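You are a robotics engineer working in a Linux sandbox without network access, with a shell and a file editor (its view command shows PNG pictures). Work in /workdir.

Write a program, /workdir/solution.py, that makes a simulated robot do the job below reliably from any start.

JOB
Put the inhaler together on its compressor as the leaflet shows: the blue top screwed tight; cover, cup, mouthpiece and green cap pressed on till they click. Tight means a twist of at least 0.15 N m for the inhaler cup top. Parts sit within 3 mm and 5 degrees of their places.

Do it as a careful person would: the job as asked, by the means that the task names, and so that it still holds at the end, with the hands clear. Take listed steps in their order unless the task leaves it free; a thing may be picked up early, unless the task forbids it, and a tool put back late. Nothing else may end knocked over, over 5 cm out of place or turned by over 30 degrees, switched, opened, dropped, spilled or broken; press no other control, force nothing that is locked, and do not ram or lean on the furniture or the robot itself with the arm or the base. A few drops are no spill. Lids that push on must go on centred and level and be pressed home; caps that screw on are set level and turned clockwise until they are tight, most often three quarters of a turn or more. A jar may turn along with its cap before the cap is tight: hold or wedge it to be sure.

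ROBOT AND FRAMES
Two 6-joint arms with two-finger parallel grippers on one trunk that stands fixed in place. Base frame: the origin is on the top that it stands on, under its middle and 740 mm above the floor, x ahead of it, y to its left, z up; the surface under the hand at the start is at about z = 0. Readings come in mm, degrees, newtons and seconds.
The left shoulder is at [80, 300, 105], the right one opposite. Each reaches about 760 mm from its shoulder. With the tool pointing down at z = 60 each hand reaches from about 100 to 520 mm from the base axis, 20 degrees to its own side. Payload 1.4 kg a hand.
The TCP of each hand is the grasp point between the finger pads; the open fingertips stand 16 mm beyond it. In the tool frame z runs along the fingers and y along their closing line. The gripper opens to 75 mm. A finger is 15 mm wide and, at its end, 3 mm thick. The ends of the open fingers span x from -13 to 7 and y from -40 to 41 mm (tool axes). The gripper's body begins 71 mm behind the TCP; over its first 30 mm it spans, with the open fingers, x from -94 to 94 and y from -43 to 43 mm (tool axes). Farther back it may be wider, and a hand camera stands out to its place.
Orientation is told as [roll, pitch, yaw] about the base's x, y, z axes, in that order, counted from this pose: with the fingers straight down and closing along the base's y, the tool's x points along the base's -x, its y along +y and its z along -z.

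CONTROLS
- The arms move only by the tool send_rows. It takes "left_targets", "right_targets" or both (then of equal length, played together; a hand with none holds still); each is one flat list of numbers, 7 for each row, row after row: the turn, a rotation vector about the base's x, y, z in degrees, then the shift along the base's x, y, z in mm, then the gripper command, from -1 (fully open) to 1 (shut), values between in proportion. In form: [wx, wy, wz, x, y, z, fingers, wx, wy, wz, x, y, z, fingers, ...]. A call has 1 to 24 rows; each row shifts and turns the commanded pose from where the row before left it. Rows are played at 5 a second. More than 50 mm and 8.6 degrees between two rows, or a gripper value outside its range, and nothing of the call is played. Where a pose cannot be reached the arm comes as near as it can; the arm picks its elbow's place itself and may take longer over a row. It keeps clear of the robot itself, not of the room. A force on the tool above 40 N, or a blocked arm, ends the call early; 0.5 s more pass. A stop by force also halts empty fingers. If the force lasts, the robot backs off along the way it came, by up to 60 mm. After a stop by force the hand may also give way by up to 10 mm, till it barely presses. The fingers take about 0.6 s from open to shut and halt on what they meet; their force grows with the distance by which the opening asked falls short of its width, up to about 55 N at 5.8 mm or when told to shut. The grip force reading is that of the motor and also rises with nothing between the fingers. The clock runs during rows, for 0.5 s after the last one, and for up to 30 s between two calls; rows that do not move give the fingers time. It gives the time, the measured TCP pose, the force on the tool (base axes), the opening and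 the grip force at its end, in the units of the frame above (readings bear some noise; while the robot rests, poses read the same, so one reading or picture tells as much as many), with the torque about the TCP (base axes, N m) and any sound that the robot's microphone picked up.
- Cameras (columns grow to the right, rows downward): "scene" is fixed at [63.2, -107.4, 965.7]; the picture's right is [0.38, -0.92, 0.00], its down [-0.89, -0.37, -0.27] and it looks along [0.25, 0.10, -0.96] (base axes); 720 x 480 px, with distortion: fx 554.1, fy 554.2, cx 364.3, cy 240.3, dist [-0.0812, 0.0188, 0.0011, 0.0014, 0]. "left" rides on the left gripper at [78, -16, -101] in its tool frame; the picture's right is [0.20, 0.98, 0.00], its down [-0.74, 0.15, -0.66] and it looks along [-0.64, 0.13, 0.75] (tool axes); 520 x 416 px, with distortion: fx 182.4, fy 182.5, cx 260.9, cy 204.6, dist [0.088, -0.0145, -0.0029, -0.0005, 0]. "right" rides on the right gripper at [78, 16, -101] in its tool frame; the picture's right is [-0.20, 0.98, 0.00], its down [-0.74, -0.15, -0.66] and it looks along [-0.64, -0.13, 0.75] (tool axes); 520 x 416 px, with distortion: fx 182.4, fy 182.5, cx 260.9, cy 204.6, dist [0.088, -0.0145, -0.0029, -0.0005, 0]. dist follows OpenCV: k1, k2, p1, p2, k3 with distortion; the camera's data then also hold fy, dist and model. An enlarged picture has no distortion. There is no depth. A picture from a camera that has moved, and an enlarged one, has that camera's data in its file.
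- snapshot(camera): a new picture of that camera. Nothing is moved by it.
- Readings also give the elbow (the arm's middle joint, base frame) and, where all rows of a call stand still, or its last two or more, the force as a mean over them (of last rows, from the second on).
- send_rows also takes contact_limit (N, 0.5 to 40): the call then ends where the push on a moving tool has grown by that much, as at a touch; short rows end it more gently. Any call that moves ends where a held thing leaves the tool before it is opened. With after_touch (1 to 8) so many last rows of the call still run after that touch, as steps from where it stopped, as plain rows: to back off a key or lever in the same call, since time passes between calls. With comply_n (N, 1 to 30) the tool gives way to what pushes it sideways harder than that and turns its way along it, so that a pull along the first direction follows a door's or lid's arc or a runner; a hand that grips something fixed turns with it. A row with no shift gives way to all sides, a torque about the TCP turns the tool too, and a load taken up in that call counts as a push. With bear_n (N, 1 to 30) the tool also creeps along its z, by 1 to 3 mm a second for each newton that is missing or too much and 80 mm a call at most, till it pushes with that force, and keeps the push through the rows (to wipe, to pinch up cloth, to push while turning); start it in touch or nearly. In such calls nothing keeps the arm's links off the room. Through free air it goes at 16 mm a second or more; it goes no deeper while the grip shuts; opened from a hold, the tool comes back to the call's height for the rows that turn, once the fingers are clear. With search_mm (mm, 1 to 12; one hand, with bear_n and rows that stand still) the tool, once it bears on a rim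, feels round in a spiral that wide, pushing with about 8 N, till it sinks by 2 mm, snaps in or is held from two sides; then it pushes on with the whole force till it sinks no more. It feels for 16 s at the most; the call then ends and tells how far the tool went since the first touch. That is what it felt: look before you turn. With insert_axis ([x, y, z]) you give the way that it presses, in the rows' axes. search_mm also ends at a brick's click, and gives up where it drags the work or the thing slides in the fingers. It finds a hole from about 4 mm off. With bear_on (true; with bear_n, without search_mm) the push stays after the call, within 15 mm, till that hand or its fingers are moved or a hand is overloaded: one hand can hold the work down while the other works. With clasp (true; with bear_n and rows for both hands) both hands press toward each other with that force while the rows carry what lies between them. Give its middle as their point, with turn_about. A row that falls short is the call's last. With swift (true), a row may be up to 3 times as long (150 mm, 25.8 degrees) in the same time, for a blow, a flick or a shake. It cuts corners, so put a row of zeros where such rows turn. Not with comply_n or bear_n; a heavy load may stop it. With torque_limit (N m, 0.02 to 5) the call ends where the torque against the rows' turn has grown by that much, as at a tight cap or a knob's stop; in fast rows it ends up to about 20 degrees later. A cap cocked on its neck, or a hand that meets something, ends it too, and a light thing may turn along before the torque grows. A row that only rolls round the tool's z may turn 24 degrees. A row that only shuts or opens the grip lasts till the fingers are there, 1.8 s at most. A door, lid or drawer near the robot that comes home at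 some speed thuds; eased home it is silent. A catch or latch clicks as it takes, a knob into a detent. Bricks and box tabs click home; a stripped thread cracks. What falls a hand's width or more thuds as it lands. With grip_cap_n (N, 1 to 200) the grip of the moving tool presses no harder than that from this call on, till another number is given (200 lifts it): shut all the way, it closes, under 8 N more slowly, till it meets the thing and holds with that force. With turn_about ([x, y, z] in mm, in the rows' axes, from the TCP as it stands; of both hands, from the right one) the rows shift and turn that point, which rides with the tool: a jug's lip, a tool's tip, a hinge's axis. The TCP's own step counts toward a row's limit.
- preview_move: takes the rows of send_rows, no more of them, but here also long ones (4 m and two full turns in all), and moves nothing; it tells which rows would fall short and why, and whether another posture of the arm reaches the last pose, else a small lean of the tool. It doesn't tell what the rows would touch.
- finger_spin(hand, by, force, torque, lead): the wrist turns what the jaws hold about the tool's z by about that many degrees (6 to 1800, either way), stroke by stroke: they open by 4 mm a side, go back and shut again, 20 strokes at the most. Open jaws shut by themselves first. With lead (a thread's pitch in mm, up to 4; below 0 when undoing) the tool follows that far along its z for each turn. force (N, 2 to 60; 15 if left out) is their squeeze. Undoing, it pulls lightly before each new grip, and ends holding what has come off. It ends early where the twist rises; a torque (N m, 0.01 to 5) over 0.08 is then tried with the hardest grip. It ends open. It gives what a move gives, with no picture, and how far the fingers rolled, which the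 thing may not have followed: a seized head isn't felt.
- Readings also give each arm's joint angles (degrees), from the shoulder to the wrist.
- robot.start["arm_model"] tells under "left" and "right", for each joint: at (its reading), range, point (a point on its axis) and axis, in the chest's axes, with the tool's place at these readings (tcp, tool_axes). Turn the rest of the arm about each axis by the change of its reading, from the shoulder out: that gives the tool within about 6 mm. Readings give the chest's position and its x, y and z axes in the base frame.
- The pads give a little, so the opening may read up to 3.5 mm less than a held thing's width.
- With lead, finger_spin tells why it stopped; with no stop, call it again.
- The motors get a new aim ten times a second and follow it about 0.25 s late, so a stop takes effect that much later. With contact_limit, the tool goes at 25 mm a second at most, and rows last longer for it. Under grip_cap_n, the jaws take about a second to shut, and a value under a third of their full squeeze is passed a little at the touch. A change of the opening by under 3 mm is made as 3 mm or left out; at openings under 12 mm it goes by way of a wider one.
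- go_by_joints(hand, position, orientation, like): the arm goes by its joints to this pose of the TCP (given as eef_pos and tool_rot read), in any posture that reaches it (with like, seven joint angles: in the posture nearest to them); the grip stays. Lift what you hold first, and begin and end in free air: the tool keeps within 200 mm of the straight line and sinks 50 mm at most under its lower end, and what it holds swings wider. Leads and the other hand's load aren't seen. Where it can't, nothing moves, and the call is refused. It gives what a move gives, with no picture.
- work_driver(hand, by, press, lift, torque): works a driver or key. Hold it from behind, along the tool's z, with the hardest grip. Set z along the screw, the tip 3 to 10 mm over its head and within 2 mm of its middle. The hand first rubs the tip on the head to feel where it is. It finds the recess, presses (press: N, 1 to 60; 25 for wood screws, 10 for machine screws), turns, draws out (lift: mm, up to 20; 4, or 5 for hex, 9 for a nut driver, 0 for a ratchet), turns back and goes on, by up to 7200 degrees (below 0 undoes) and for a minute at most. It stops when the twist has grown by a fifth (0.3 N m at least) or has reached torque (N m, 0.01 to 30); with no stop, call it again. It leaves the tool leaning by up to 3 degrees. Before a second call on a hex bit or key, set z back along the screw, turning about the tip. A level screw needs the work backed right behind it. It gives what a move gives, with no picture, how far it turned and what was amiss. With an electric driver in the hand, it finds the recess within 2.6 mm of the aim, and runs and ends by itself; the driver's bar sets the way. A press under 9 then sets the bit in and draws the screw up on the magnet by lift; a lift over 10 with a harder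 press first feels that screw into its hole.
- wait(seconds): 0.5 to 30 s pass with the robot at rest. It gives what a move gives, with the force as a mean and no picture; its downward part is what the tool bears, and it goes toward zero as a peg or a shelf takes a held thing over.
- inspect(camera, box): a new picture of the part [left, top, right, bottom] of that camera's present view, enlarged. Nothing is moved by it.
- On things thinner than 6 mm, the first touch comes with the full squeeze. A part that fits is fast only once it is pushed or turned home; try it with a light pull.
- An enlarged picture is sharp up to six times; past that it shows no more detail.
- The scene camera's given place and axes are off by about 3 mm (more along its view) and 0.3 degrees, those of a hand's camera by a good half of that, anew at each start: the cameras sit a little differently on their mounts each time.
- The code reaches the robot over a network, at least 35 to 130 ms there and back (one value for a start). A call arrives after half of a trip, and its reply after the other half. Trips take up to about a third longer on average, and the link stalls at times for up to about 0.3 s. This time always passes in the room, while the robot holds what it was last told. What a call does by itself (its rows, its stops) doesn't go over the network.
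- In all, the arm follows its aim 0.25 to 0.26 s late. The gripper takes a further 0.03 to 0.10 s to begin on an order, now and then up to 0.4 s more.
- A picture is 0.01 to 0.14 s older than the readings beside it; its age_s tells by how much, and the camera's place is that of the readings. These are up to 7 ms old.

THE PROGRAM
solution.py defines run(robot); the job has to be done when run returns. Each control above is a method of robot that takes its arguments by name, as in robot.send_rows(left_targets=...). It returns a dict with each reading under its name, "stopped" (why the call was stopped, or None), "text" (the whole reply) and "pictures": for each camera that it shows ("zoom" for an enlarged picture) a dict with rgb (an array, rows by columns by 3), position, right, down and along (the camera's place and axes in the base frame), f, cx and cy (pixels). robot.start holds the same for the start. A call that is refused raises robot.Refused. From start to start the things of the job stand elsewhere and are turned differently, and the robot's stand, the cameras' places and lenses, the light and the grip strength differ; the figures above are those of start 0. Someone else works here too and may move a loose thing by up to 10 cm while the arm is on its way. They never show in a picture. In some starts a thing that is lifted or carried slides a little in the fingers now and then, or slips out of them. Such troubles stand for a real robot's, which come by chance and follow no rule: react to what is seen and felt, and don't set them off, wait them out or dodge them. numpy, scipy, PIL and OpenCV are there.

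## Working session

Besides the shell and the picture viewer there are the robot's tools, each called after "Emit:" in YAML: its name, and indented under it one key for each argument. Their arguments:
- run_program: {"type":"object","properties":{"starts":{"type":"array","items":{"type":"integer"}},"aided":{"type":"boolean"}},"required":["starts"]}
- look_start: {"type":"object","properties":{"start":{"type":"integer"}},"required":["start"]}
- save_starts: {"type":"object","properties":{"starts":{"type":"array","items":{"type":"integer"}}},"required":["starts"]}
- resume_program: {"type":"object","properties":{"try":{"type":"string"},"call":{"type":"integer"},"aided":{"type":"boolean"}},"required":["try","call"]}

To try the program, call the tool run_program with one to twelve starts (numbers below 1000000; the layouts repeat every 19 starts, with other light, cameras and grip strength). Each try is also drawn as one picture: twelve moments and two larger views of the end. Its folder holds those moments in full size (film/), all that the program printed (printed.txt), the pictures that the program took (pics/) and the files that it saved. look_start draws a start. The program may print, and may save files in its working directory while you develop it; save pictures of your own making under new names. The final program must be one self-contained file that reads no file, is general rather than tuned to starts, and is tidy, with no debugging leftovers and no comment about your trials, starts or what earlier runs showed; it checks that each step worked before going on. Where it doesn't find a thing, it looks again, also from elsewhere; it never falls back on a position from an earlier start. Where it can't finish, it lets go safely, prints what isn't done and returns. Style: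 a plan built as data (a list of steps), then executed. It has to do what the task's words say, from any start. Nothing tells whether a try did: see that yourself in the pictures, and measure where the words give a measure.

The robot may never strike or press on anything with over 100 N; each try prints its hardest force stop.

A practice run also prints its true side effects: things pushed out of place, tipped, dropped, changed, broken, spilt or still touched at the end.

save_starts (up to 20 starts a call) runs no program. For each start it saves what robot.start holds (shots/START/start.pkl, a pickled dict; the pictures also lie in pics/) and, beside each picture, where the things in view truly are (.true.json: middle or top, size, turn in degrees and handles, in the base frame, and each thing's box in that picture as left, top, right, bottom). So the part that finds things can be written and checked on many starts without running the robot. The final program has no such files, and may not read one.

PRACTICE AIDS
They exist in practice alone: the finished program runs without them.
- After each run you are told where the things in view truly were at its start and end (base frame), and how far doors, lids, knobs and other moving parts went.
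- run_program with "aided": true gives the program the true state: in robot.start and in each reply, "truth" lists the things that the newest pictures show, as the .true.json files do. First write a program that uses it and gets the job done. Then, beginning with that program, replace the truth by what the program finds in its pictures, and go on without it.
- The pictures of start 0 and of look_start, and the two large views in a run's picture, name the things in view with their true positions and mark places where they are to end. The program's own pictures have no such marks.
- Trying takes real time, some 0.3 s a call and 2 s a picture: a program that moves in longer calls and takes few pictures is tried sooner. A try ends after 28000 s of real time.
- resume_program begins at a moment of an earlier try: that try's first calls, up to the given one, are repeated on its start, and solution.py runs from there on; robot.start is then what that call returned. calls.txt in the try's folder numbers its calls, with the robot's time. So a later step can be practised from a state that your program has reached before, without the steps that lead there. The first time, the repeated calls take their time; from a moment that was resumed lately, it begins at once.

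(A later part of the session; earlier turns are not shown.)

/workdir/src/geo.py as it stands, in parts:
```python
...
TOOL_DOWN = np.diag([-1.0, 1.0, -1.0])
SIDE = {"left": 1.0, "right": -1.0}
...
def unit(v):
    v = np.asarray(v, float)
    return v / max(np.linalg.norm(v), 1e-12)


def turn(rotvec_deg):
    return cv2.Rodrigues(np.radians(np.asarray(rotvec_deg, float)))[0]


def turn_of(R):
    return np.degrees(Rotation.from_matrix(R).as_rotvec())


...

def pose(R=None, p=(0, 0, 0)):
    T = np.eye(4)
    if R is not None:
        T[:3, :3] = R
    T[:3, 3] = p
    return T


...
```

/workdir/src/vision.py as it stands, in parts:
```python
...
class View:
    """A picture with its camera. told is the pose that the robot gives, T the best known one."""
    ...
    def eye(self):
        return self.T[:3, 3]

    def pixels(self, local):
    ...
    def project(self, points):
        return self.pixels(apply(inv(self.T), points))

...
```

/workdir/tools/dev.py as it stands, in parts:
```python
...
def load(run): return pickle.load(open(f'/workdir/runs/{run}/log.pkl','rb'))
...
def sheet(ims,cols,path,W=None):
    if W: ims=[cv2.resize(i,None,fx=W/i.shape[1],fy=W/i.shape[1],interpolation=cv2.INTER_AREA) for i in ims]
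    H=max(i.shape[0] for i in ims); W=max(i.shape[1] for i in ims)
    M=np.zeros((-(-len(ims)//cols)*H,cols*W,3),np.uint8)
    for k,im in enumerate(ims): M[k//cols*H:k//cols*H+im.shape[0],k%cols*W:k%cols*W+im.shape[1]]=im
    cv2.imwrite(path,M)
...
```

```bash
cd /workdir && python3 - <<'E'
s=open('src/geo.py').read()
head=s[:s.index('def pose(')]
body='''def spin(axis, deg):
    """Rotations about the x, y or z axis (0, 1, 2) by one angle or an array of them."""
    a = np.radians(deg)
    i, j = (axis + 1) % 3, (axis + 2) % 3
    R = np.zeros(np.shape(a) + (3, 3))
    R[..., axis, axis] = 1.0
    R[..., i, i] = R[..., j, j] = np.cos(a)
    R[..., j, i], R[..., i, j] = np.sin(a), -np.sin(a)
    return R


def pose(R=np.eye(3), p=(0, 0, 0)):
    T = np.zeros(np.broadcast_shapes(np.shape(R)[:-2], np.shape(p)[:-1]) + (4, 4))
    T[..., :3, :3], T[..., :3, 3], T[..., 3, 3] = R, p, 1.0
    return T


def inv(T):
    return pose(T[:3, :3].T, -T[:3, :3].T @ T[:3, 3])


def apply(T, points):
    return np.asarray(points, float) @ T[:3, :3].T + T[:3, 3]


def shifted(T, by):
    return pose(T[..., :3, :3], T[..., :3, 3] + by)


def turned(T, rotvec_deg, about):
    R = turn(rotvec_deg)
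    return pose(R @ T[:3, :3], about + R @ (T[:3, 3] - about))


def backed(T, by):
    """The tool drawn back along its fingers."""
    return shifted(T, -by * T[..., :3, 2])


def gap(A, B):
    """Distance (mm) and angle (degrees) between two poses."""
    return np.linalg.norm(A[:3, 3] - B[:3, 3]), np.linalg.norm(turn_of(A[:3, :3] @ B[:3, :3].T))


def blend(A, B, s):
    return pose(turn(turn_of(B[:3, :3] @ A[:3, :3].T) * s) @ A[:3, :3], A[:3, 3] + (B[:3, 3] - A[:3, 3]) * s)


def axes(z, x_hint):
    z = unit(z)
    x = unit(np.asarray(x_hint, float) - np.dot(x_hint, z) * z)
    return np.column_stack([x, np.cross(z, x), z])


def tool_axes(yaw, lean=0.0):
    """Fingers down with the camera behind them, seen along yaw; then leaning forward by lean."""
    return spin(2, yaw) @ spin(1, np.negative(lean)) @ TOOL_DOWN


def off_segment(points, a, b):
    """Distance of points from the straight piece between a and b."""
    d, span = points - a, b - a
    s = np.clip(np.sum(d * span, -1) / np.sum(span * span, -1), 0, 1)
    return np.linalg.norm(d - s[..., None] * span, axis=-1)


# ---------------------------------------------------------------- arm kinematics

FOOT = {hand: np.array([60.0, 300.0 * s, 105.0]) for hand, s in SIDE.items()}
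UPPER_ARM, FOREARM, WRIST_LINK = 264.0, math.hypot(245.0, 60.0), 74.0
FOREARM_RISE = math.degrees(math.atan2(60.0, 245.0))
WRIST_IN_TOOL = np.array([-44.0, 0.0, -166.2])
JOINT_LOW = np.array([-148.0, -88.0, 25.0, -88.0, 15.0, -118.0])
JOINT_HIGH = np.array([148.0, 118.0, 175.0, 88.0, 165.0, 118.0])
STIFFNESS = np.radians([80.0, 80.0, 80.0, 10.0, 10.0, 10.0])  # N m per degree


def chain(hand, q):
    """Tool pose, joint points and joint axes for six joint angles, or for an array of such."""
    s = SIDE[hand]
    q = np.moveaxis(np.asarray(q, float), -1, 0)
    plane = spin(2, -s * q[0])
    shoulder = FOOT[hand] + 20.0 * plane[..., 0]
    elbow = shoulder + UPPER_ARM * (plane @ spin(1, q[1]))[..., 2]
    knuckle = elbow + FOREARM * (plane @ spin(1, q[1] + q[2] - FOREARM_RISE))[..., 2]
    link = plane @ spin(1, q[1] + q[2] + q[3] - 180.0)
    wrist = knuckle - WRIST_LINK * link[..., 2]
    R = link @ spin(0, s * (q[4] - 90.0)) @ spin(2, s * q[5]) @ TOOL_DOWN
    across = plane[..., 1]
    points = np.stack([shoulder - 20.0 * plane[..., 0], shoulder, elbow, knuckle, wrist, wrist], -2)
    joint_axes = np.stack([-s * plane[..., 2], across, across, across, s * link[..., 0], -s * R[..., 2]], -2)
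    return pose(R, wrist - R @ WRIST_IN_TOOL), points, joint_axes


def joints_for(hand, T):
    """Joint angles for tool poses, with the elbow up. A pose that is too far gives a stretched arm."""
    s = SIDE[hand]
    R = T[..., :3, :3]
    w = T[..., :3, 3] + R @ WRIST_IN_TOOL - FOOT[hand]
    yaw = np.arctan2(w[..., 1], w[..., 0])
    R = spin(2, -np.degrees(yaw)) @ R
    lean = np.arctan2(R[..., 0, 2], -R[..., 2, 2])
    side = np.arcsin(np.clip(R[..., 1, 2], -1, 1))
    r = np.hypot(w[..., 0], w[..., 1]) - 20.0 - WRIST_LINK * np.sin(lean)
    h = w[..., 2] + WRIST_LINK * np.cos(lean)
    d = np.clip(np.hypot(r, h), 20.0, UPPER_ARM + FOREARM - 1e-6)
    q2 = np.arctan2(r, h) - np.arccos((UPPER_ARM ** 2 + d * d - FOREARM ** 2) / (2 * UPPER_ARM * d))
    q3 = math.radians(FOREARM_RISE) + np.arccos((d * d - UPPER_ARM ** 2 - FOREARM ** 2) / (2 * UPPER_ARM * FOREARM))
    ahead = np.cos(lean)[..., None] * R[..., 0, :] + np.sin(lean)[..., None] * R[..., 2, :]
    q6 = np.arctan2(-ahead[..., 1], -ahead[..., 0])
    return np.degrees(np.stack([-s * yaw, q2, q3, math.pi - lean - q2 - q3, math.pi / 2 + s * side, s * q6], -1))


def joint_room(q):
    """Degrees left to the nearest joint limit; below zero where q is out of reach."""
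    return np.minimum(q - JOINT_LOW, JOINT_HIGH - q).min(-1)


def joint_rates(hand, q, point=None):
    """For each joint: how a point on the tool shifts (mm) and the tool turns (degrees) per degree."""
    T, points, joint_axes = chain(hand, q)
    point = T[..., :3, 3] if point is None else point
    return np.concatenate([np.radians(np.cross(joint_axes, point[..., None, :] - points)), joint_axes], -1)


def lead_for(hand, q, force, point=None):
    """By how much the soft joints must be aimed past q to push with a force (N) at a point of the tool."""
    return np.degrees(joint_rates(hand, q, point)[..., :3]) @ force / 1000.0 / STIFFNESS
'''
open('src/geo.py','w').write(head+body)
E
cat > src/arm.py <<'E'


# ---------------------------------------------------------------- the arms

class Setback(Exception):
    """A move or a step did not go as planned."""


class Rig:
    """The robot with its latest readings and what it has heard."""

    def __init__(self, robot):
        self.robot, self.readings, self.clicks = robot, dict(robot.start), 0
        self.arms = {hand: Arm(self, hand) for hand in SIDE}

    def call(self, control, **arguments):
        reply = getattr(self.robot, control)(**arguments)
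        self.readings.update(reply)
        self.clicks += reply["text"].lower().count("click")
        return reply

    def picture(self, camera, box=None):
        if box is None:
            reply = self.call("snapshot", camera=camera)
        else:
            reply = self.call("inspect", camera=camera, box=[float(b) for b in box])
        return next(iter(reply["pictures"].values()))


class Arm:
    """One arm. It is aimed past its goal by the slack that friction leaves in each joint.

    error holds what pictures have taught about it: an offset for each joint's reading and a shift.
    """

    def __init__(self, rig, hand):
        self.rig, self.hand = rig, hand
        self.aim, self.width, self.held = self.q, 75.0, None
        self.slack, self.droop = np.array([0.38, 0.7, 0.85, 0.85, 0.5, 0.5]), np.array([0, 0.1, 0.1, 0.1, 0, 0])
        self.error, self.doubt = np.zeros(9), np.diag([0.8, 0.6, 0.8, 1.5, 1.5, 2.5, 4.0, 4.0, 2.0]) ** 2

    def read(self, name):
        return self.rig.readings[f"{self.hand}_{name}"]

    @property
    def told(self):
        turning = Rotation.from_euler("xyz", self.read("tool_rot"), degrees=True).as_matrix()
        return pose(turning @ TOOL_DOWN, self.read("eef_pos"))

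    @property
    def q(self):
        return joints_for(self.hand, self.told)

    @property
    def tool(self):
        return self.tool_at(self.q)

    def tool_at(self, q):
        return shifted(chain(self.hand, q + self.error[:6])[0], self.error[6:])

    def joints_at(self, T):
        return joints_for(self.hand, shifted(T, -self.error[6:])) - self.error[:6]

    def take_aim(self):
        """Make the commanded pose known again, after the start or a stop."""
        q = np.clip(self.q, JOINT_LOW, JOINT_HIGH)
        T = chain(self.hand, q)[0]
        angles = Rotation.from_matrix(T[:3, :3] @ TOOL_DOWN).as_euler("xyz", degrees=True)
        try:
            self.rig.call("go_by_joints", hand=self.hand, position=T[:3, 3].tolist(), orientation=angles.tolist())
        except self.rig.robot.Refused:
            pass
        self.aim = q

    def play(self, aims, **options):
        """Send the joints' aims, one row each, or more where the step is too long for one."""
        aims = np.vstack([self.aim, np.clip(aims, JOINT_LOW, JOINT_HIGH)])
        rows = []
        for a, b in zip(aims, aims[1:]):
            far, wide = gap(*chain(self.hand, [a, b])[0])
            tools = chain(self.hand, np.linspace(a, b, 2 + int(max(far / 44.0, wide / 7.6))))[0]
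            rows += [np.r_[turn_of(B[:3, :3] @ A[:3, :3].T), B[:3, 3] - A[:3, 3], 1.0 - self.width / 37.5]
                     for A, B in zip(tools, tools[1:])]
        for k in range(0, len(rows), 24):
            targets = {f"{self.hand}_targets": np.ravel(rows[k:k + 24]).tolist()}
            stopped = self.rig.call("send_rows", **targets, **options)["stopped"]
            if stopped:
                self.take_aim()
                raise Setback(f"the {self.hand} arm stopped: {stopped}")
        self.aim = aims[-1]

    def follow(self, corners, pace=1.0, lead=0.0):
        """Go through joint postures, easing in and out."""
        path = np.vstack([self.q, corners])
        path = np.vstack([np.linspace(a, b, 6)[:-1] for a, b in zip(path, path[1:])] + [path[-1]])
        tools = chain(self.hand, path)[0]
        length = np.r_[0, np.cumsum([max(np.divide(gap(A, B), (26.0, 4.5))) + 1e-9 for A, B in zip(tools, tools[1:])])]
        s = np.linspace(0, 1, int(length[-1] / pace + 2 * math.sqrt(length[-1] / pace)) + 3)
        s = (s + s * s * (3 - 2 * s)) / 2
        goals = np.column_stack([np.interp(s * length[-1], length, joint) for joint in path.T])
        ways, stuck = [np.zeros(6)], goals[0]
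        for goal in goals[1:]:
            moved = np.abs(goal - stuck) > 0.06
            ways.append(np.where(moved, np.sign(goal - stuck), ways[-1]))
            stuck = np.where(moved, goal, stuck)
        aims = goals + np.array(ways) * self.slack - self.droop + np.outer(s, np.broadcast_to(lead, 6))
        self.doubt = self.doubt + DRIFT * min(1.0, 0.03 + length[-1] / 12)
        self.play(np.vstack([aims[1:], aims[-1], aims[-1]]))
        return ways[-1] * (np.abs(goals[-1] - goals[-3]) > 0.15)

    def go(self, corners, pace=1.0):
        """Follow a way through free air and learn the joints' slack from where they come to rest."""
        way = self.follow(corners, pace)
        miss = np.clip(self.q - np.atleast_2d(corners)[-1], -0.6, 0.6)
        self.slack, self.droop = self.slack - 0.1 * miss * way, self.droop + 0.1 * miss * np.abs(way)

    def line(self, *tools):
        """Joint postures along straight lines through these tool poses."""
        tools = [self.tool, *tools]
        way = self.joints_at(np.array([blend(A, B, s) for A, B in zip(tools, tools[1:]) for s in (1 / 3, 2 / 3, 1)]))
        if joint_room(way).min() < -1.5:
            raise Setback(f"out of the {self.hand} arm's reach")
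        return way

    def trim(self, point, goal, within):
        """Bring a point of the tool over a goal with small kicks of the wrist."""
        for _ in range(5):
            miss = (goal - apply(self.tool, point))[:2]
            if np.linalg.norm(miss) < within:
                break
            q = self.q
            rates = joint_rates(self.hand, q, apply(self.told, point))[3:5, :2].T
            step = np.zeros(6)
            step[3:5] = np.clip(np.linalg.solve(rates.T @ rates + 0.1 * np.eye(2), rates.T @ miss), -1.0, 1.0)
            kick = np.sign(step) * (np.abs(step) > 0.07) * self.slack
            self.play(q + step - self.droop + np.outer([1.7, 0.5, 0.5], kick))

    def fingers(self, width, force=None):
        self.width = float(np.clip(width, 0.0, 75.0))
        self.play([self.q - self.droop] * 2, **({} if force is None else {"grip_cap_n": force}))


DRIFT = np.diag([0.15, 0.15, 0.15, 0.3, 0.3, 0.4, 0.5, 0.5, 0.5]) ** 2
PARKED = {hand: joints_for(hand, pose(tool_axes(70 * s, 10), (130, 490 * s, 150))) for hand, s in SIDE.items()}
E
cat > src/mosaic.py <<'E'


def close_view(rig, wide, corners, grain=0.45):
    """One large sharp picture of the scene camera round these points, put together from enlarged ones."""
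    local = apply(inv(wide.T), corners)
    f = min(np.median(local[:, 2]) / grain, 6.0 * wide.f[0])
    flat = local[:, :2] / local[:, 2:] * f
    low, size = flat.min(0), np.ceil(np.ptp(flat, axis=0)).astype(int)
    wanted = np.zeros(size[::-1], np.uint8)
    cv2.fillConvexPoly(wanted, cv2.convexHull(np.rint(flat - low).astype(np.int32)), 1)
    whole = np.zeros((size[1], size[0], 3), np.uint8)
    tile = wide.size * 0.93
    for top in np.linspace(0, max(size[1] - tile[1], 0), int(math.ceil(size[1] / tile[1]))):
        used = np.flatnonzero(wanted[int(top):int(top + tile[1])].any(0))
        span = used[-1] - used[0]
        for left in used[0] + np.linspace(0, max(span - tile[0], 0), int(math.ceil(span / tile[0]))):
            middle = (low + (left, top) + tile / 2) / f
            half = wide.size / 2 * wide.f[0] / f
            uv = np.clip(wide.pixels(np.r_[middle, 1.0] * 100), half, wide.size - half)
            part = rig.picture("scene", np.r_[uv - half, uv + half])
            k = f / part["f"]
            warp = np.array([[k, 0, -low[0] - k * (part["cx"] - 0.5)], [0, k, -low[1] - k * (part["cy"] - 0.5)]])
            cv2.warpAffine(part["rgb"], warp, tuple(size.tolist()), whole, cv2.INTER_LINEAR, cv2.BORDER_TRANSPARENT)
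    view = View({**part, "rgb": whole, "f": f, "cx": 0.5 - low[0], "cy": 0.5 - low[1]})
    view.T = wide.T.copy()
    return view
E
cat > src/e6.py <<'E'

import pickle
def run(robot):
    rig=Rig(robot); D={}
    for h,a in rig.arms.items():
        a.take_aim(); a.go([a.joints_at(shifted(a.tool,[-60,0,20])),PARKED[h]])
    p=rig.picture('scene'); wide=View(p); D['wide']=p
    v=close_view(rig,wide,np.array([(x,y,z) for x in (70,530) for y in (-460,460) for z in (0,60)]))
    D['close']=dict(p,rgb=v.rgb,f=v.f[0],fy=v.f[1],cx=v.c[0]+.5,cy=v.c[1]+.5,dist=None); D['hand']=[]
    for h,a in rig.arms.items():
        s=SIDE[h]
        for yaw,lean,P in ((-30,25,(270,170,170)),(-75,30,(330,150,190))):
            a.go([a.joints_at(pose(tool_axes(yaw*s,lean),np.array(P)*(1,s,1)))])
            D['hand'].append(dict(h=h,pic=rig.picture(h),q=a.q,op=a.read('opening')))
        for w in (75,30):
            a.fingers(w); a.fingers(w)
            D['hand'].append(dict(h=h,pic=rig.picture(h,[260-100,205-110,260+100,205+50]),q=a.q,op=a.read('opening')))
        a.fingers(75); a.go([PARKED[h]])
    D['truth']=rig.readings.get('truth')
    pickle.dump(D,open('data.pkl','wb')); print(v.size,[a.slack.round(2) for a in rig.arms.values()])
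E
cat src/geo.py src/vision.py src/arm.py src/mosaic.py src/e6.py > solution.py
python3 - <<'E'
exec(open('/workdir/solution.py').read())
rng=np.random.default_rng(0)
q=rng.uniform([-90,-20,40,-60,30,-110],[90,60,150,80,150,110],(2000,6))
for h in SIDE:
    T=chain(h,q)[0]; d=abs(joints_for(h,T)-q).max(1); print((d<1e-6).mean(), chain(h,q[0])[0].shape, joints_for(h,T[0])-q[0])
    print(chain(h,[0.4,25.1,76.4,79.2,89.4,0.9])[0][:3,3], lead_for(h,q[:2],np.array([0,0,-25.])).round(1))
    s=SIDE[h]
    for yaw,lean,P in ((-30,25,(270,170,170)),(-75,30,(330,150,190))): print(joints_for(h,pose(tool_axes(yaw*s,lean),np.array(P)*(1,s,1))).round())
E
```

```text
0.9915 (4, 4) [ 2.13162821e-14  4.08562073e-14  7.10542736e-15  3.60000000e+02
  0.00000000e+00 -1.42108547e-14]
[397.081474   295.2151353  114.39225812] [[  0.    1.7   1.6  -6.8   9.3   1.3]
 [  0.    5.3   2.4 -10.7 -16.9  -4. ]]
[ 32. -18. 110.  63.  91.   2.]
[ 22.  -2.  93.  70.  67. -49.]
0.9915 (4, 4) [ 2.13162821e-14  4.08562073e-14  7.10542736e-15  3.60000000e+02
  0.00000000e+00 -1.42108547e-14]
[ 397.081474   -295.2151353   114.39225812] [[  0.    1.7   1.6  -6.8   9.3   1.3]
 [  0.    5.3   2.4 -10.7 -16.9  -4. ]]
[ 32. -18. 110.  63.  91.   2.]
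[ 22.  -2.  93.  70.  67. -49.]
```

Emit:
run_program:
  starts: [19,20,21,22,23,24,25,26,27,28]
  aided: true

```text
start 19: the program ran to its end; ended at 78 s after 47 calls; force stops 0; side effects: none; picture: runs/010_start19/film.png
truly, at the start (base frame, mm): inhaler compressor middle [418.0, -25.0, 49.0], turned 89.0 degrees; felt air filter middle [185.0, 12.0, 9.0], turned -91.0 degrees; mist jet cone middle [352.0, 183.0, 31.0], turned -60.0 degrees; inhaler medicine cup middle [286.0, -98.0, 27.0], turned -12.0 degrees; inhaler cup top middle [369.0, -220.0, 29.0], turned -138.0 degrees; inhaler mouthpiece middle [371.0, -152.0, 31.0], turned -94.0 degrees; air valve cap middle [265.0, 263.0, 15.0], turned 148.0 degrees; blue work board middle [335.0, 11.0, 11.0], turned -94.0 degrees; inhaler leaflet middle [614.0, -44.0, 133.0], turned -88.0 degrees
truly, at the end (base frame, mm): inhaler compressor middle [418.0, -25.0, 49.0], turned 89.0 degrees; felt air filter middle [185.0, 12.0, 9.0], turned -91.0 degrees; mist jet cone middle [352.0, 183.0, 31.0], turned -60.0 degrees; air filter cover middle [290.0, 127.0, 21.0], turned 45.0 degrees; inhaler medicine cup middle [286.0, -98.0, 27.0], turned -12.0 degrees; inhaler cup top middle [369.0, -220.0, 29.0], turned -138.0 degrees; inhaler mouthpiece middle [371.0, -152.0, 31.0], turned -94.0 degrees; air valve cap middle [265.0, 263.0, 15.0], turned 148.0 degrees
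[2178. 1381.] [array([0.28, 0.73, 0.89, 0.83, 0.5 , 0.55]), array([0.45, 0.62, 0.79, 0.83, 0.55, 0.47])]

start 20: the program ran to its end; ended at 75 s after 51 calls; force stops 0; side effects: none; picture: runs/010_start20/film.png
truly, at the start (base frame, mm): inhaler compressor middle [385.0, -127.0, 49.0], turned -164.0 degrees; felt air filter middle [301.0, 12.0, 19.0], turned -45.0 degrees; mist jet cone middle [447.0, 13.0, 31.0], turned 7.0 degrees; air filter cover middle [229.0, 129.0, 21.0], turned -143.0 degrees; inhaler medicine cup middle [256.0, -292.0, 27.0], turned -2.0 degrees; inhaler cup top middle [446.0, -337.0, 29.0], turned -67.0 degrees; inhaler mouthpiece middle [374.0, -240.0, 20.0], turned 23.0 degrees; air valve cap middle [218.0, 202.0, 7.0], turned -61.0 degrees; blue work board middle [335.0, -103.0, 11.0], turned -92.0 degrees; inhaler leaflet middle [598.0, -125.0, 133.0], turned -91.0 degrees
truly, at the end (base frame, mm): inhaler compressor middle [385.0, -127.0, 49.0], turned -164.0 degrees; felt air filter middle [301.0, 12.0, 19.0], turned -45.0 degrees; mist jet cone middle [447.0, 13.0, 31.0], turned 7.0 degrees; air filter cover middle [229.0, 129.0, 21.0], turned -143.0 degrees; inhaler medicine cup middle [256.0, -292.0, 27.0], turned -2.0 degrees; inhaler cup top middle [446.0, -337.0, 29.0], turned -67.0 degrees; inhaler mouthpiece middle [374.0, -240.0, 20.0], turned 23.0 degrees; air valve cap middle [218.0, 202.0, 7.0], turned -61.0 degrees
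[2301. 1340.] [array([0.42, 0.7 , 0.86, 0.81, 0.54, 0.52]), array([0.39, 0.64, 0.84, 0.8 , 0.54, 0.49])]

start 21: the program ran to its end; ended at 78 s after 47 calls; force stops 0; side effects: none; picture: runs/010_start21/film.png
truly, at the start (base frame, mm): inhaler compressor middle [408.0, 136.0, 49.0], turned 92.0 degrees; felt air filter middle [265.0, 87.0, 19.0], turned 27.0 degrees; mist jet cone middle [429.0, 14.0, 31.0], turned 126.0 degrees; air filter cover middle [447.0, 333.0, 21.0], turned -165.0 degrees; inhaler medicine cup middle [228.0, -117.0, 27.0], turned -14.0 degrees; inhaler cup top middle [429.0, -139.0, 29.0], turned 35.0 degrees; inhaler mouthpiece middle [324.0, 42.0, 20.0], turned -75.0 degrees; air valve cap middle [205.0, 408.0, 7.0], turned -35.0 degrees; blue work board middle [335.0, 93.0, 11.0], turned -88.0 degrees; inhaler leaflet middle [595.0, 97.0, 133.0], turned -90.0 degrees
truly, at the end (base frame, mm): inhaler compressor middle [408.0, 136.0, 49.0], turned 92.0 degrees; felt air filter middle [265.0, 87.0, 19.0], turned 27.0 degrees; mist jet cone middle [429.0, 14.0, 31.0], turned 126.0 degrees; air filter cover middle [447.0, 333.0, 21.0], turned -165.0 degrees; inhaler medicine cup middle [228.0, -117.0, 27.0], turned -14.0 degrees; inhaler cup top middle [429.0, -139.0, 29.0], turned 35.0 degrees; inhaler mouthpiece middle [324.0, 42.0, 20.0], turned -75.0 degrees; air valve cap middle [205.0, 408.0, 7.0], turned -35.0 degrees
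[2197. 1110.] [array([0.38, 0.69, 0.83, 0.82, 0.55, 0.55]), array([0.39, 0.67, 0.86, 0.87, 0.54, 0.51])]

start 22: the program ran to its end; ended at 74 s after 47 calls; force stops 0; side effects: none; picture: runs/010_start22/film.png
truly, at the start (base frame, mm): inhaler compressor middle [339.0, -90.0, 49.0], turned -90.0 degrees; felt air filter middle [226.0, 105.0, 19.0], turned -16.0 degrees; mist jet cone middle [437.0, -48.0, 31.0], turned 152.0 degrees; air filter cover middle [225.0, -162.0, 21.0], turned -70.0 degrees; inhaler medicine cup middle [216.0, -48.0, 27.0], turned -64.0 degrees; inhaler cup top middle [437.0, -353.0, 29.0], turned 173.0 degrees; inhaler mouthpiece middle [442.0, -280.0, 20.0], turned 113.0 degrees; air valve cap middle [116.0, 164.0, 7.0], turned 158.0 degrees; blue work board middle [339.0, -90.0, 11.0], turned -90.0 degrees; inhaler leaflet middle [602.0, -31.0, 133.0], turned -88.0 degrees
truly, at the end (base frame, mm): inhaler compressor middle [339.0, -90.0, 49.0], turned -90.0 degrees; felt air filter middle [226.0, 105.0, 19.0], turned -16.0 degrees; mist jet cone middle [437.0, -48.0, 31.0], turned 152.0 degrees; air filter cover middle [225.0, -162.0, 21.0], turned -70.0 degrees; inhaler medicine cup middle [216.0, -48.0, 27.0], turned -64.0 degrees; inhaler cup top middle [437.0, -353.0, 29.0], turned 173.0 degrees; inhaler mouthpiece middle [442.0, -280.0, 20.0], turned 113.0 degrees; air valve cap middle [116.0, 164.0, 7.0], turned 158.0 degrees
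[2266. 1108.] [array([0.36, 0.7 , 0.9 , 0.8 , 0.53, 0.52]), array([0.37, 0.68, 0.83, 0.8 , 0.52, 0.55])]

start 23: the program ran to its end; ended at 76 s after 51 calls; force stops 0; side effects: none; picture: runs/010_start23/film.png
truly, at the start (base frame, mm): inhaler compressor middle [339.0, 60.0, 49.0], turned -90.0 degrees; felt air filter middle [305.0, 176.0, 19.0], turned 175.0 degrees; mist jet cone middle [435.0, 170.0, 31.0], turned 171.0 degrees; air filter cover middle [228.0, 193.0, 21.0], turned 66.0 degrees; inhaler medicine cup middle [188.0, 146.0, 22.0], turned 112.0 degrees; inhaler cup top middle [375.0, -203.0, 29.0], turned 58.0 degrees; inhaler mouthpiece middle [454.0, 17.0, 20.0], turned 167.0 degrees; air valve cap middle [206.0, 334.0, 11.0], turned -179.0 degrees; blue work board middle [339.0, 60.0, 11.0], turned -90.0 degrees; inhaler leaflet middle [614.0, 53.0, 133.0], turned -91.0 degrees
truly, at the end (base frame, mm): inhaler compressor middle [339.0, 60.0, 49.0], turned -90.0 degrees; felt air filter middle [305.0, 176.0, 19.0], turned 175.0 degrees; mist jet cone middle [435.0, 170.0, 31.0], turned 171.0 degrees; air filter cover middle [228.0, 193.0, 21.0], turned 66.0 degrees; inhaler medicine cup middle [188.0, 146.0, 22.0], turned 112.0 degrees; inhaler cup top middle [375.0, -203.0, 29.0], turned 58.0 degrees; inhaler mouthpiece middle [454.0, 17.0, 20.0], turned 167.0 degrees; air valve cap middle [206.0, 334.0, 11.0], turned -179.0 degrees
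[2254. 1347.] [array([0.4 , 0.69, 0.88, 0.76, 0.49, 0.48]), array([0.32, 0.68, 0.84, 0.76, 0.53, 0.48])]

start 24: the program ran to its end; ended at 76 s after 47 calls; force stops 0; side effects: none; picture: runs/010_start24/film.png
truly, at the start (base frame, mm): inhaler compressor middle [369.0, 54.0, 49.0], turned -97.0 degrees; felt air filter middle [216.0, 23.0, 19.0], turned 167.0 degrees; mist jet cone middle [410.0, 205.0, 31.0], turned 147.0 degrees; air filter cover middle [336.0, 278.0, 19.0], turned -21.0 degrees; inhaler medicine cup middle [120.0, -135.0, 19.0], turned 8.0 degrees; inhaler cup top middle [365.0, -229.0, 29.0], turned -87.0 degrees; inhaler mouthpiece middle [454.0, -82.0, 20.0], turned -69.0 degrees; air valve cap middle [276.0, 342.0, 7.0], turned 61.0 degrees; blue work board middle [337.0, 5.0, 11.0], turned -87.0 degrees; inhaler leaflet middle [608.0, -37.0, 133.0], turned -91.0 degrees
truly, at the end (base frame, mm): inhaler compressor middle [369.0, 54.0, 49.0], turned -97.0 degrees; felt air filter middle [216.0, 23.0, 19.0], turned 167.0 degrees; mist jet cone middle [410.0, 205.0, 31.0], turned 147.0 degrees; air filter cover middle [336.0, 278.0, 19.0], turned -21.0 degrees; inhaler medicine cup middle [120.0, -135.0, 19.0], turned 8.0 degrees; inhaler cup top middle [365.0, -229.0, 29.0], turned -87.0 degrees; inhaler mouthpiece middle [454.0, -82.0, 20.0], turned -69.0 degrees; air valve cap middle [276.0, 342.0, 7.0], turned 61.0 degrees
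[2191. 1127.] [array([0.36, 0.66, 0.85, 0.78, 0.54, 0.5 ]), array([0.34, 0.67, 0.82, 0.82, 0.52, 0.55])]

start 25: the program ran to its end; ended at 78 s after 49 calls; force stops 0; side effects: none; picture: runs/010_start25/film.png
truly, at the start (base frame, mm): inhaler compressor middle [339.0, 10.0, 49.0], turned -90.0 degrees; felt air filter middle [251.0, -25.0, 19.0], turned -106.0 degrees; mist jet cone middle [424.0, 168.0, 31.0], turned 46.0 degrees; air filter cover middle [290.0, 198.0, 21.0], turned 164.0 degrees; inhaler medicine cup middle [282.0, -222.0, 27.0], turned -120.0 degrees; inhaler cup top middle [454.0, -295.0, 21.0], turned 2.0 degrees; inhaler mouthpiece middle [445.0, 51.0, 20.0], turned -148.0 degrees; air valve cap middle [178.0, 313.0, 7.0], turned -108.0 degrees; blue work board middle [339.0, 10.0, 11.0], turned -90.0 degrees; inhaler leaflet middle [611.0, 37.0, 133.0], turned -89.0 degrees
truly, at the end (base frame, mm): inhaler compressor middle [339.0, 10.0, 49.0], turned -90.0 degrees; felt air filter middle [251.0, -25.0, 19.0], turned -106.0 degrees; mist jet cone middle [424.0, 168.0, 31.0], turned 46.0 degrees; air filter cover middle [290.0, 198.0, 21.0], turned 164.0 degrees; inhaler medicine cup middle [282.0, -222.0, 27.0], turned -120.0 degrees; inhaler cup top middle [454.0, -295.0, 21.0], turned 2.0 degrees; inhaler mouthpiece middle [445.0, 51.0, 20.0], turned -148.0 degrees; air valve cap middle [178.0, 313.0, 7.0], turned -108.0 degrees
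[2198. 1818.] [array([0.32, 0.68, 0.89, 0.83, 0.52, 0.51]), array([0.29, 0.66, 0.85, 0.77, 0.53, 0.53])]

start 26: the program ran to its end; ended at 77 s after 51 calls; force stops 0; side effects: none; picture: runs/010_start26/film.png
truly, at the start (base frame, mm): inhaler compressor middle [380.0, 41.0, 49.0], turned -86.0 degrees; felt air filter middle [126.0, 238.0, 9.0], turned -92.0 degrees; mist jet cone middle [306.0, 225.0, 31.0], turned 118.0 degrees; air filter cover middle [148.0, 170.0, 20.0], turned 169.0 degrees; inhaler medicine cup middle [196.0, -18.0, 27.0], turned 59.0 degrees; inhaler cup top middle [408.0, -240.0, 29.0], turned -66.0 degrees; inhaler mouthpiece middle [316.0, -135.0, 20.0], turned 53.0 degrees; air valve cap middle [157.0, 352.0, 7.0], turned 135.0 degrees; inhaler leaflet middle [561.0, 40.0, 133.0], turned -90.0 degrees; blue work board middle [289.0, 10.0, 11.0], turned -90.0 degrees
truly, at the end (base frame, mm): inhaler compressor middle [380.0, 41.0, 49.0], turned -86.0 degrees; felt air filter middle [126.0, 238.0, 9.0], turned -92.0 degrees; mist jet cone middle [306.0, 225.0, 31.0], turned 118.0 degrees; air filter cover middle [148.0, 170.0, 20.0], turned 169.0 degrees; inhaler medicine cup middle [196.0, -18.0, 27.0], turned 59.0 degrees; inhaler cup top middle [408.0, -240.0, 29.0], turned -66.0 degrees; inhaler mouthpiece middle [316.0, -135.0, 20.0], turned 53.0 degrees; air valve cap middle [157.0, 352.0, 7.0], turned 135.0 degrees
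truly, parts that move: left sliding door slides from 0 (shut) to 519 (open) mm: 519 at the start, 519 to 519 on the way, 519 at the end
[2112. 2276.] [array([0.37, 0.7 , 0.88, 0.83, 0.55, 0.57]), array([0.32, 0.74, 0.88, 0.8 , 0.55, 0.53])]

start 27: the program ran to its end; ended at 78 s after 51 calls; force stops 0; side effects: none; picture: runs/010_start27/film.png
truly, at the start (base frame, mm): inhaler compressor middle [396.0, 27.0, 49.0], turned -92.0 degrees; felt air filter middle [251.0, -98.0, 19.0], turned 95.0 degrees; mist jet cone middle [444.0, 187.0, 31.0], turned 91.0 degrees; air filter cover middle [212.0, 109.0, 21.0], turned 120.0 degrees; inhaler medicine cup middle [272.0, 14.0, 27.0], turned 176.0 degrees; inhaler cup top middle [440.0, -244.0, 29.0], turned -68.0 degrees; inhaler mouthpiece middle [315.0, -118.0, 20.0], turned -175.0 degrees; air valve cap middle [203.0, 220.0, 15.0], turned -114.0 degrees; blue work board middle [331.0, -7.0, 11.0], turned -86.0 degrees; inhaler leaflet middle [605.0, 30.0, 133.0], turned -91.0 degrees
truly, at the end (base frame, mm): inhaler compressor middle [396.0, 27.0, 49.0], turned -92.0 degrees; felt air filter middle [251.0, -98.0, 19.0], turned 95.0 degrees; mist jet cone middle [444.0, 187.0, 31.0], turned 91.0 degrees; air filter cover middle [212.0, 109.0, 21.0], turned 120.0 degrees; inhaler medicine cup middle [272.0, 14.0, 27.0], turned 176.0 degrees; inhaler cup top middle [440.0, -244.0, 29.0], turned -68.0 degrees; inhaler mouthpiece middle [315.0, -118.0, 20.0], turned -175.0 degrees; air valve cap middle [203.0, 220.0, 15.0], turned -114.0 degrees
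[2354. 1833.] [array([0.37, 0.73, 0.83, 0.8 , 0.54, 0.52]), array([0.33, 0.69, 0.83, 0.84, 0.54, 0.53])]

start 28: the program ran to its end; ended at 76 s after 48 calls; force stops 0; side effects: none; picture: runs/010_start28/film.png
truly, at the start (base frame, mm): inhaler compressor middle [392.0, 101.0, 49.0], turned 104.0 degrees; felt air filter middle [248.0, 14.0, 19.0], turned -174.0 degrees; mist jet cone middle [392.0, 243.0, 31.0], turned -22.0 degrees; air filter cover middle [220.0, 273.0, 21.0], turned 173.0 degrees; inhaler medicine cup middle [216.0, 79.0, 27.0], turned -87.0 degrees; inhaler cup top middle [363.0, -171.0, 26.0], turned 144.0 degrees; inhaler mouthpiece middle [393.0, -82.0, 20.0], turned -20.0 degrees; air valve cap middle [206.0, 372.0, 12.0], turned 65.0 degrees; blue work board middle [339.0, 110.0, 11.0], turned -90.0 degrees; inhaler leaflet middle [604.0, 57.0, 133.0], turned -87.0 degrees
truly, at the end (base frame, mm): inhaler compressor middle [392.0, 101.0, 49.0], turned 104.0 degrees; felt air filter middle [248.0, 14.0, 19.0], turned -174.0 degrees; mist jet cone middle [392.0, 243.0, 31.0], turned -22.0 degrees; air filter cover middle [220.0, 273.0, 21.0], turned 173.0 degrees; inhaler medicine cup middle [216.0, 79.0, 27.0], turned -87.0 degrees; inhaler cup top middle [363.0, -171.0, 26.0], turned 144.0 degrees; inhaler mouthpiece middle [393.0, -82.0, 20.0], turned -20.0 degrees; air valve cap middle [206.0, 372.0, 12.0], turned 65.0 degrees; blue work board middle [339.0, 110.0, 11.0], turned -90.0 degrees
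[2265. 2211.] [array([0.34, 0.66, 0.79, 0.76, 0.52, 0.49]), array([0.41, 0.7 , 0.85, 0.76, 0.52, 0.51])]
```

```bash
cd /workdir && cat > tools/t10.py <<'E'
exec(open('tools/dev.py').read())
ims=[]
for s in (19,23,24,25,26,27):
    D=pickle.load(open(f'runs/010_start{s}/data.pkl','rb')); v=View(D['close'])
    X,Y=np.meshgrid(np.arange(600,40,-1.3),np.arange(500,-500,-1.3),indexing='ij')
    uv=v.project(np.stack([X,Y,0*X+8],-1)).astype(np.float32)
    ims.append(cv2.remap(cv2.GaussianBlur(v.rgb[...,::-1].copy(),(0,0),1),uv[...,0],uv[...,1],cv2.INTER_LINEAR)); print(s,v.eye,v.f,D['wide']['f'])
sheet(ims,2,'pics/a.png')
E
python3 tools/t10.py
```

```text
19 [-679.4  962.1  952. ] [3611.4 3611.4] 601.9
23 [  73.7   55.9 1006.1] [2226.54 2226.54] 491.9
24 [  72.6  -18.1 1017.8] [2249.44 2249.44] 508.0
25 [-306.6 -666.6  996.5] [2926.45 2926.45] 601.9
26 [  52.7 -233.1  988. ] [2250.97 2250.97] 601.9
27 [ 19.8 156.5 942.5] [2147.35 2147.35] 601.9
```

View /workdir/pics/a.png

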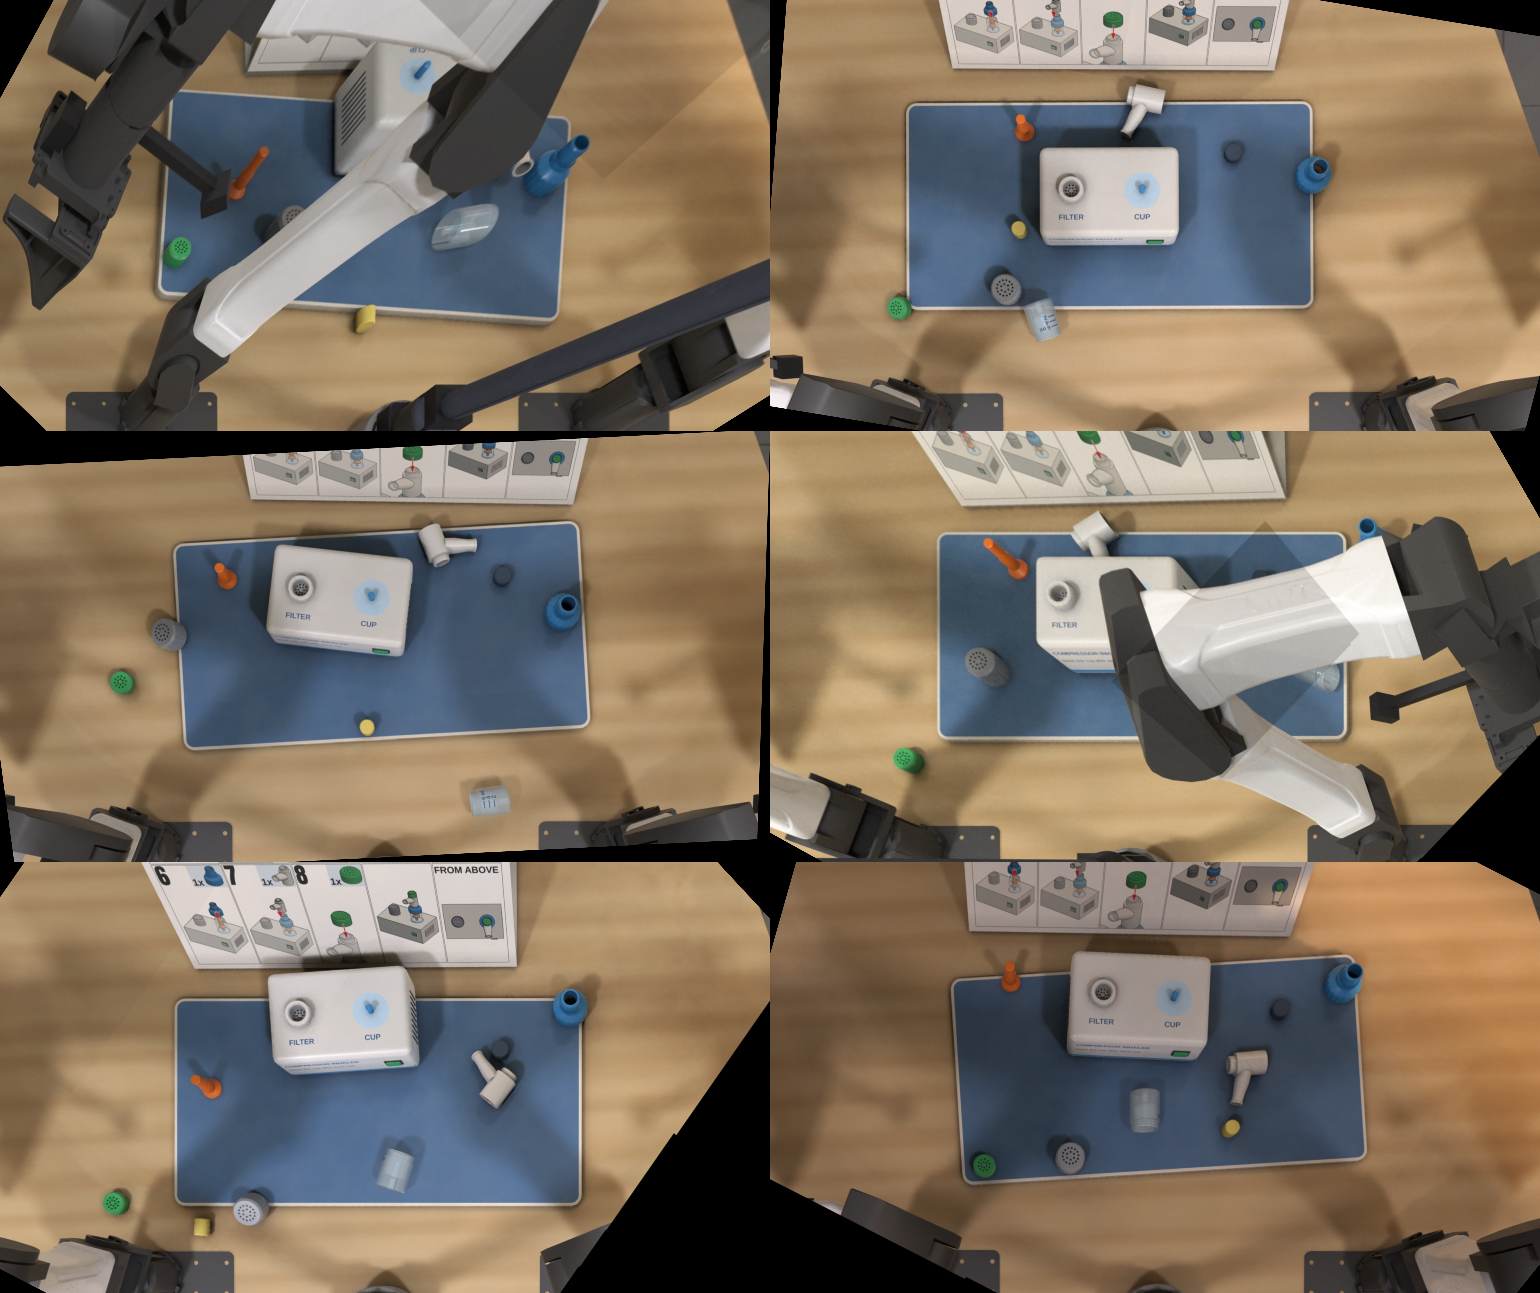

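```bash
cd /workdir
python3 - <<'E'
import json,glob
for s in range(29):
    f=f'shots/{s}/pics/000_scene.json' if s<19 else f'runs/010_start{s}/pics/000_scene.json'
    d=json.load(open(f)); print(s,[round(v) for v in d['position']],round(d['f']),end=' | ')
E
```

```text
0 [63, -107, 966] 554 | 1 [-28, -17, 1004] 602 | 2 [67, -176, 1008] 488 | 3 [-71, -26, 1002] 569 | 4 [9, -59, 986] 533 | 5 [-43, 14, 988] 541 | 6 [115, 45, 1028] 602 | 7 [44, -60, 1026] 529 | 8 [3, -409, 832] 602 | 9 [56, -121, 1003] 602 | 10 [108, 59, 1026] 602 | 11 [69, -189, 1021] 602 | 12 [115, 7, 1010] 538 | 13 [46, -136, 990] 526 | 14 [138, -54, 997] 546 | 15 [-149, -137, 1318] 602 | 16 [104, -85, 1049] 431 | 17 [76, -21, 1008] 522 | 18 [-56, 7, 942] 578 | 19 [-679, 962, 952] 602 | 20 [-93, 6, 978] 602 | 21 [-137, 85, 1352] 602 | 22 [-60, -24, 1006] 570 | 23 [74, 56, 1006] 492 | 24 [73, -18, 1018] 508 | 25 [-307, -667, 996] 602 | 26 [53, -233, 988] 602 | 27 [20, 156, 942] 602 | 28 [23, -192, 976] 602 | 
```

Emit:
save_starts:
  starts: [38,39,40,41,42,43,44,45,46,47,48,49,50,51,52,53,54,55,56,57]

```text
shots/38: start.pkl, pics/000_scene.true.json, pics/000_right.true.json, pics/000_left.true.json
shots/39: start.pkl, pics/000_scene.true.json, pics/000_right.true.json, pics/000_left.true.json
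shots/40: start.pkl, pics/000_scene.true.json, pics/000_right.true.json, pics/000_left.true.json
shots/41: start.pkl, pics/000_scene.true.json, pics/000_right.true.json, pics/000_left.true.json
shots/42: start.pkl, pics/000_scene.true.json, pics/000_right.true.json, pics/000_left.true.json
shots/43: start.pkl, pics/000_scene.true.json, pics/000_right.true.json, pics/000_left.true.json
shots/44: start.pkl, pics/000_scene.true.json, pics/000_right.true.json, pics/000_left.true.json
shots/45: start.pkl, pics/000_scene.true.json, pics/000_right.true.json, pics/000_left.true.json
shots/46: start.pkl, pics/000_scene.true.json, pics/000_right.true.json, pics/000_left.true.json
shots/47: start.pkl, pics/000_scene.true.json, pics/000_right.true.json, pics/000_left.true.json
shots/48: start.pkl, pics/000_scene.true.json, pics/000_right.true.json, pics/000_left.true.json
shots/49: start.pkl, pics/000_scene.true.json, pics/000_right.true.json, pics/000_left.true.json
shots/50: start.pkl, pics/000_scene.true.json, pics/000_right.true.json, pics/000_left.true.json
shots/51: start.pkl, pics/000_scene.true.json, pics/000_right.true.json, pics/000_left.true.json
shots/52: start.pkl, pics/000_scene.true.json, pics/000_right.true.json, pics/000_left.true.json
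shots/53: start.pkl, pics/000_scene.true.json, pics/000_right.true.json, pics/000_left.true.json
shots/54: start.pkl, pics/000_scene.true.json, pics/000_right.true.json, pics/000_left.true.json
shots/55: start.pkl, pics/000_scene.true.json, pics/000_right.true.json, pics/000_left.true.json
shots/56: start.pkl, pics/000_scene.true.json, pics/000_right.true.json, pics/000_left.true.json
shots/57: start.pkl, pics/000_scene.true.json, pics/000_right.true.json, pics/000_left.true.json
```

```bash
cd /workdir && python3 - <<'E'
import json,glob
for s in range(38,58):
    d=json.load(open(f'shots/{s}/pics/000_scene.json')); print(s,[round(v) for v in d['position']],round(d['f']),end=' | ')
# same layouts?
for s in range(38,58):
    a={o['name']:o['centre'] for o in json.load(open(f'shots/{s}/pics/000_scene.true.json'))['things']}
    b={o['name']:o['centre'] for o in json.load(open(f'shots/{s%19}/pics/000_scene.true.json'))['things']}
    print(s,len(a),[k for k in a if k in b and a[k]!=b[k]],end=';')
E
cat > tools/t10.py <<'E'
exec(open('tools/dev.py').read())
ims=[]
for s in (19,25):
    D=pickle.load(open(f'runs/010_start{s}/data.pkl','rb'))
    ims+=[cv2.resize(D['hand'][i]['pic']['rgb'][::-1,::-1,::-1],(520,416)) for i in ((0,1,2) if s==19 else (4,5,7))]
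sheet(ims,3,'pics/a.png')
E
python3 tools/t10.py
```

```text
38 [-277, 662, 963] 602 | 39 [66, 8, 1030] 602 | 40 [41, -172, 1003] 489 | 41 [39, -27, 1036] 537 | 42 [15, -26, 991] 519 | 43 [-91, -30, 967] 532 | 44 [87, -114, 1014] 493 | 45 [4, -194, 990] 602 | 46 [-48, 1, 933] 591 | 47 [20, -184, 978] 602 | 48 [122, -39, 1026] 476 | 49 [52, -37, 1047] 576 | 50 [103, 13, 1008] 542 | 51 [24, -164, 978] 545 | 52 [108, -11, 993] 572 | 53 [-123, -373, 848] 602 | 54 [64, 175, 1005] 550 | 55 [121, -25, 1017] 513 | 56 [68, 96, 976] 591 | 57 [91, 743, 432] 584 | 38 10 [];39 10 [];40 10 [];41 10 [];42 10 [];43 10 [];44 10 [];45 10 [];46 10 [];47 10 [];48 10 [];49 10 [];50 10 [];51 10 [];52 10 [];53 10 [];54 10 [];55 10 [];56 10 [];57 10 [];
```

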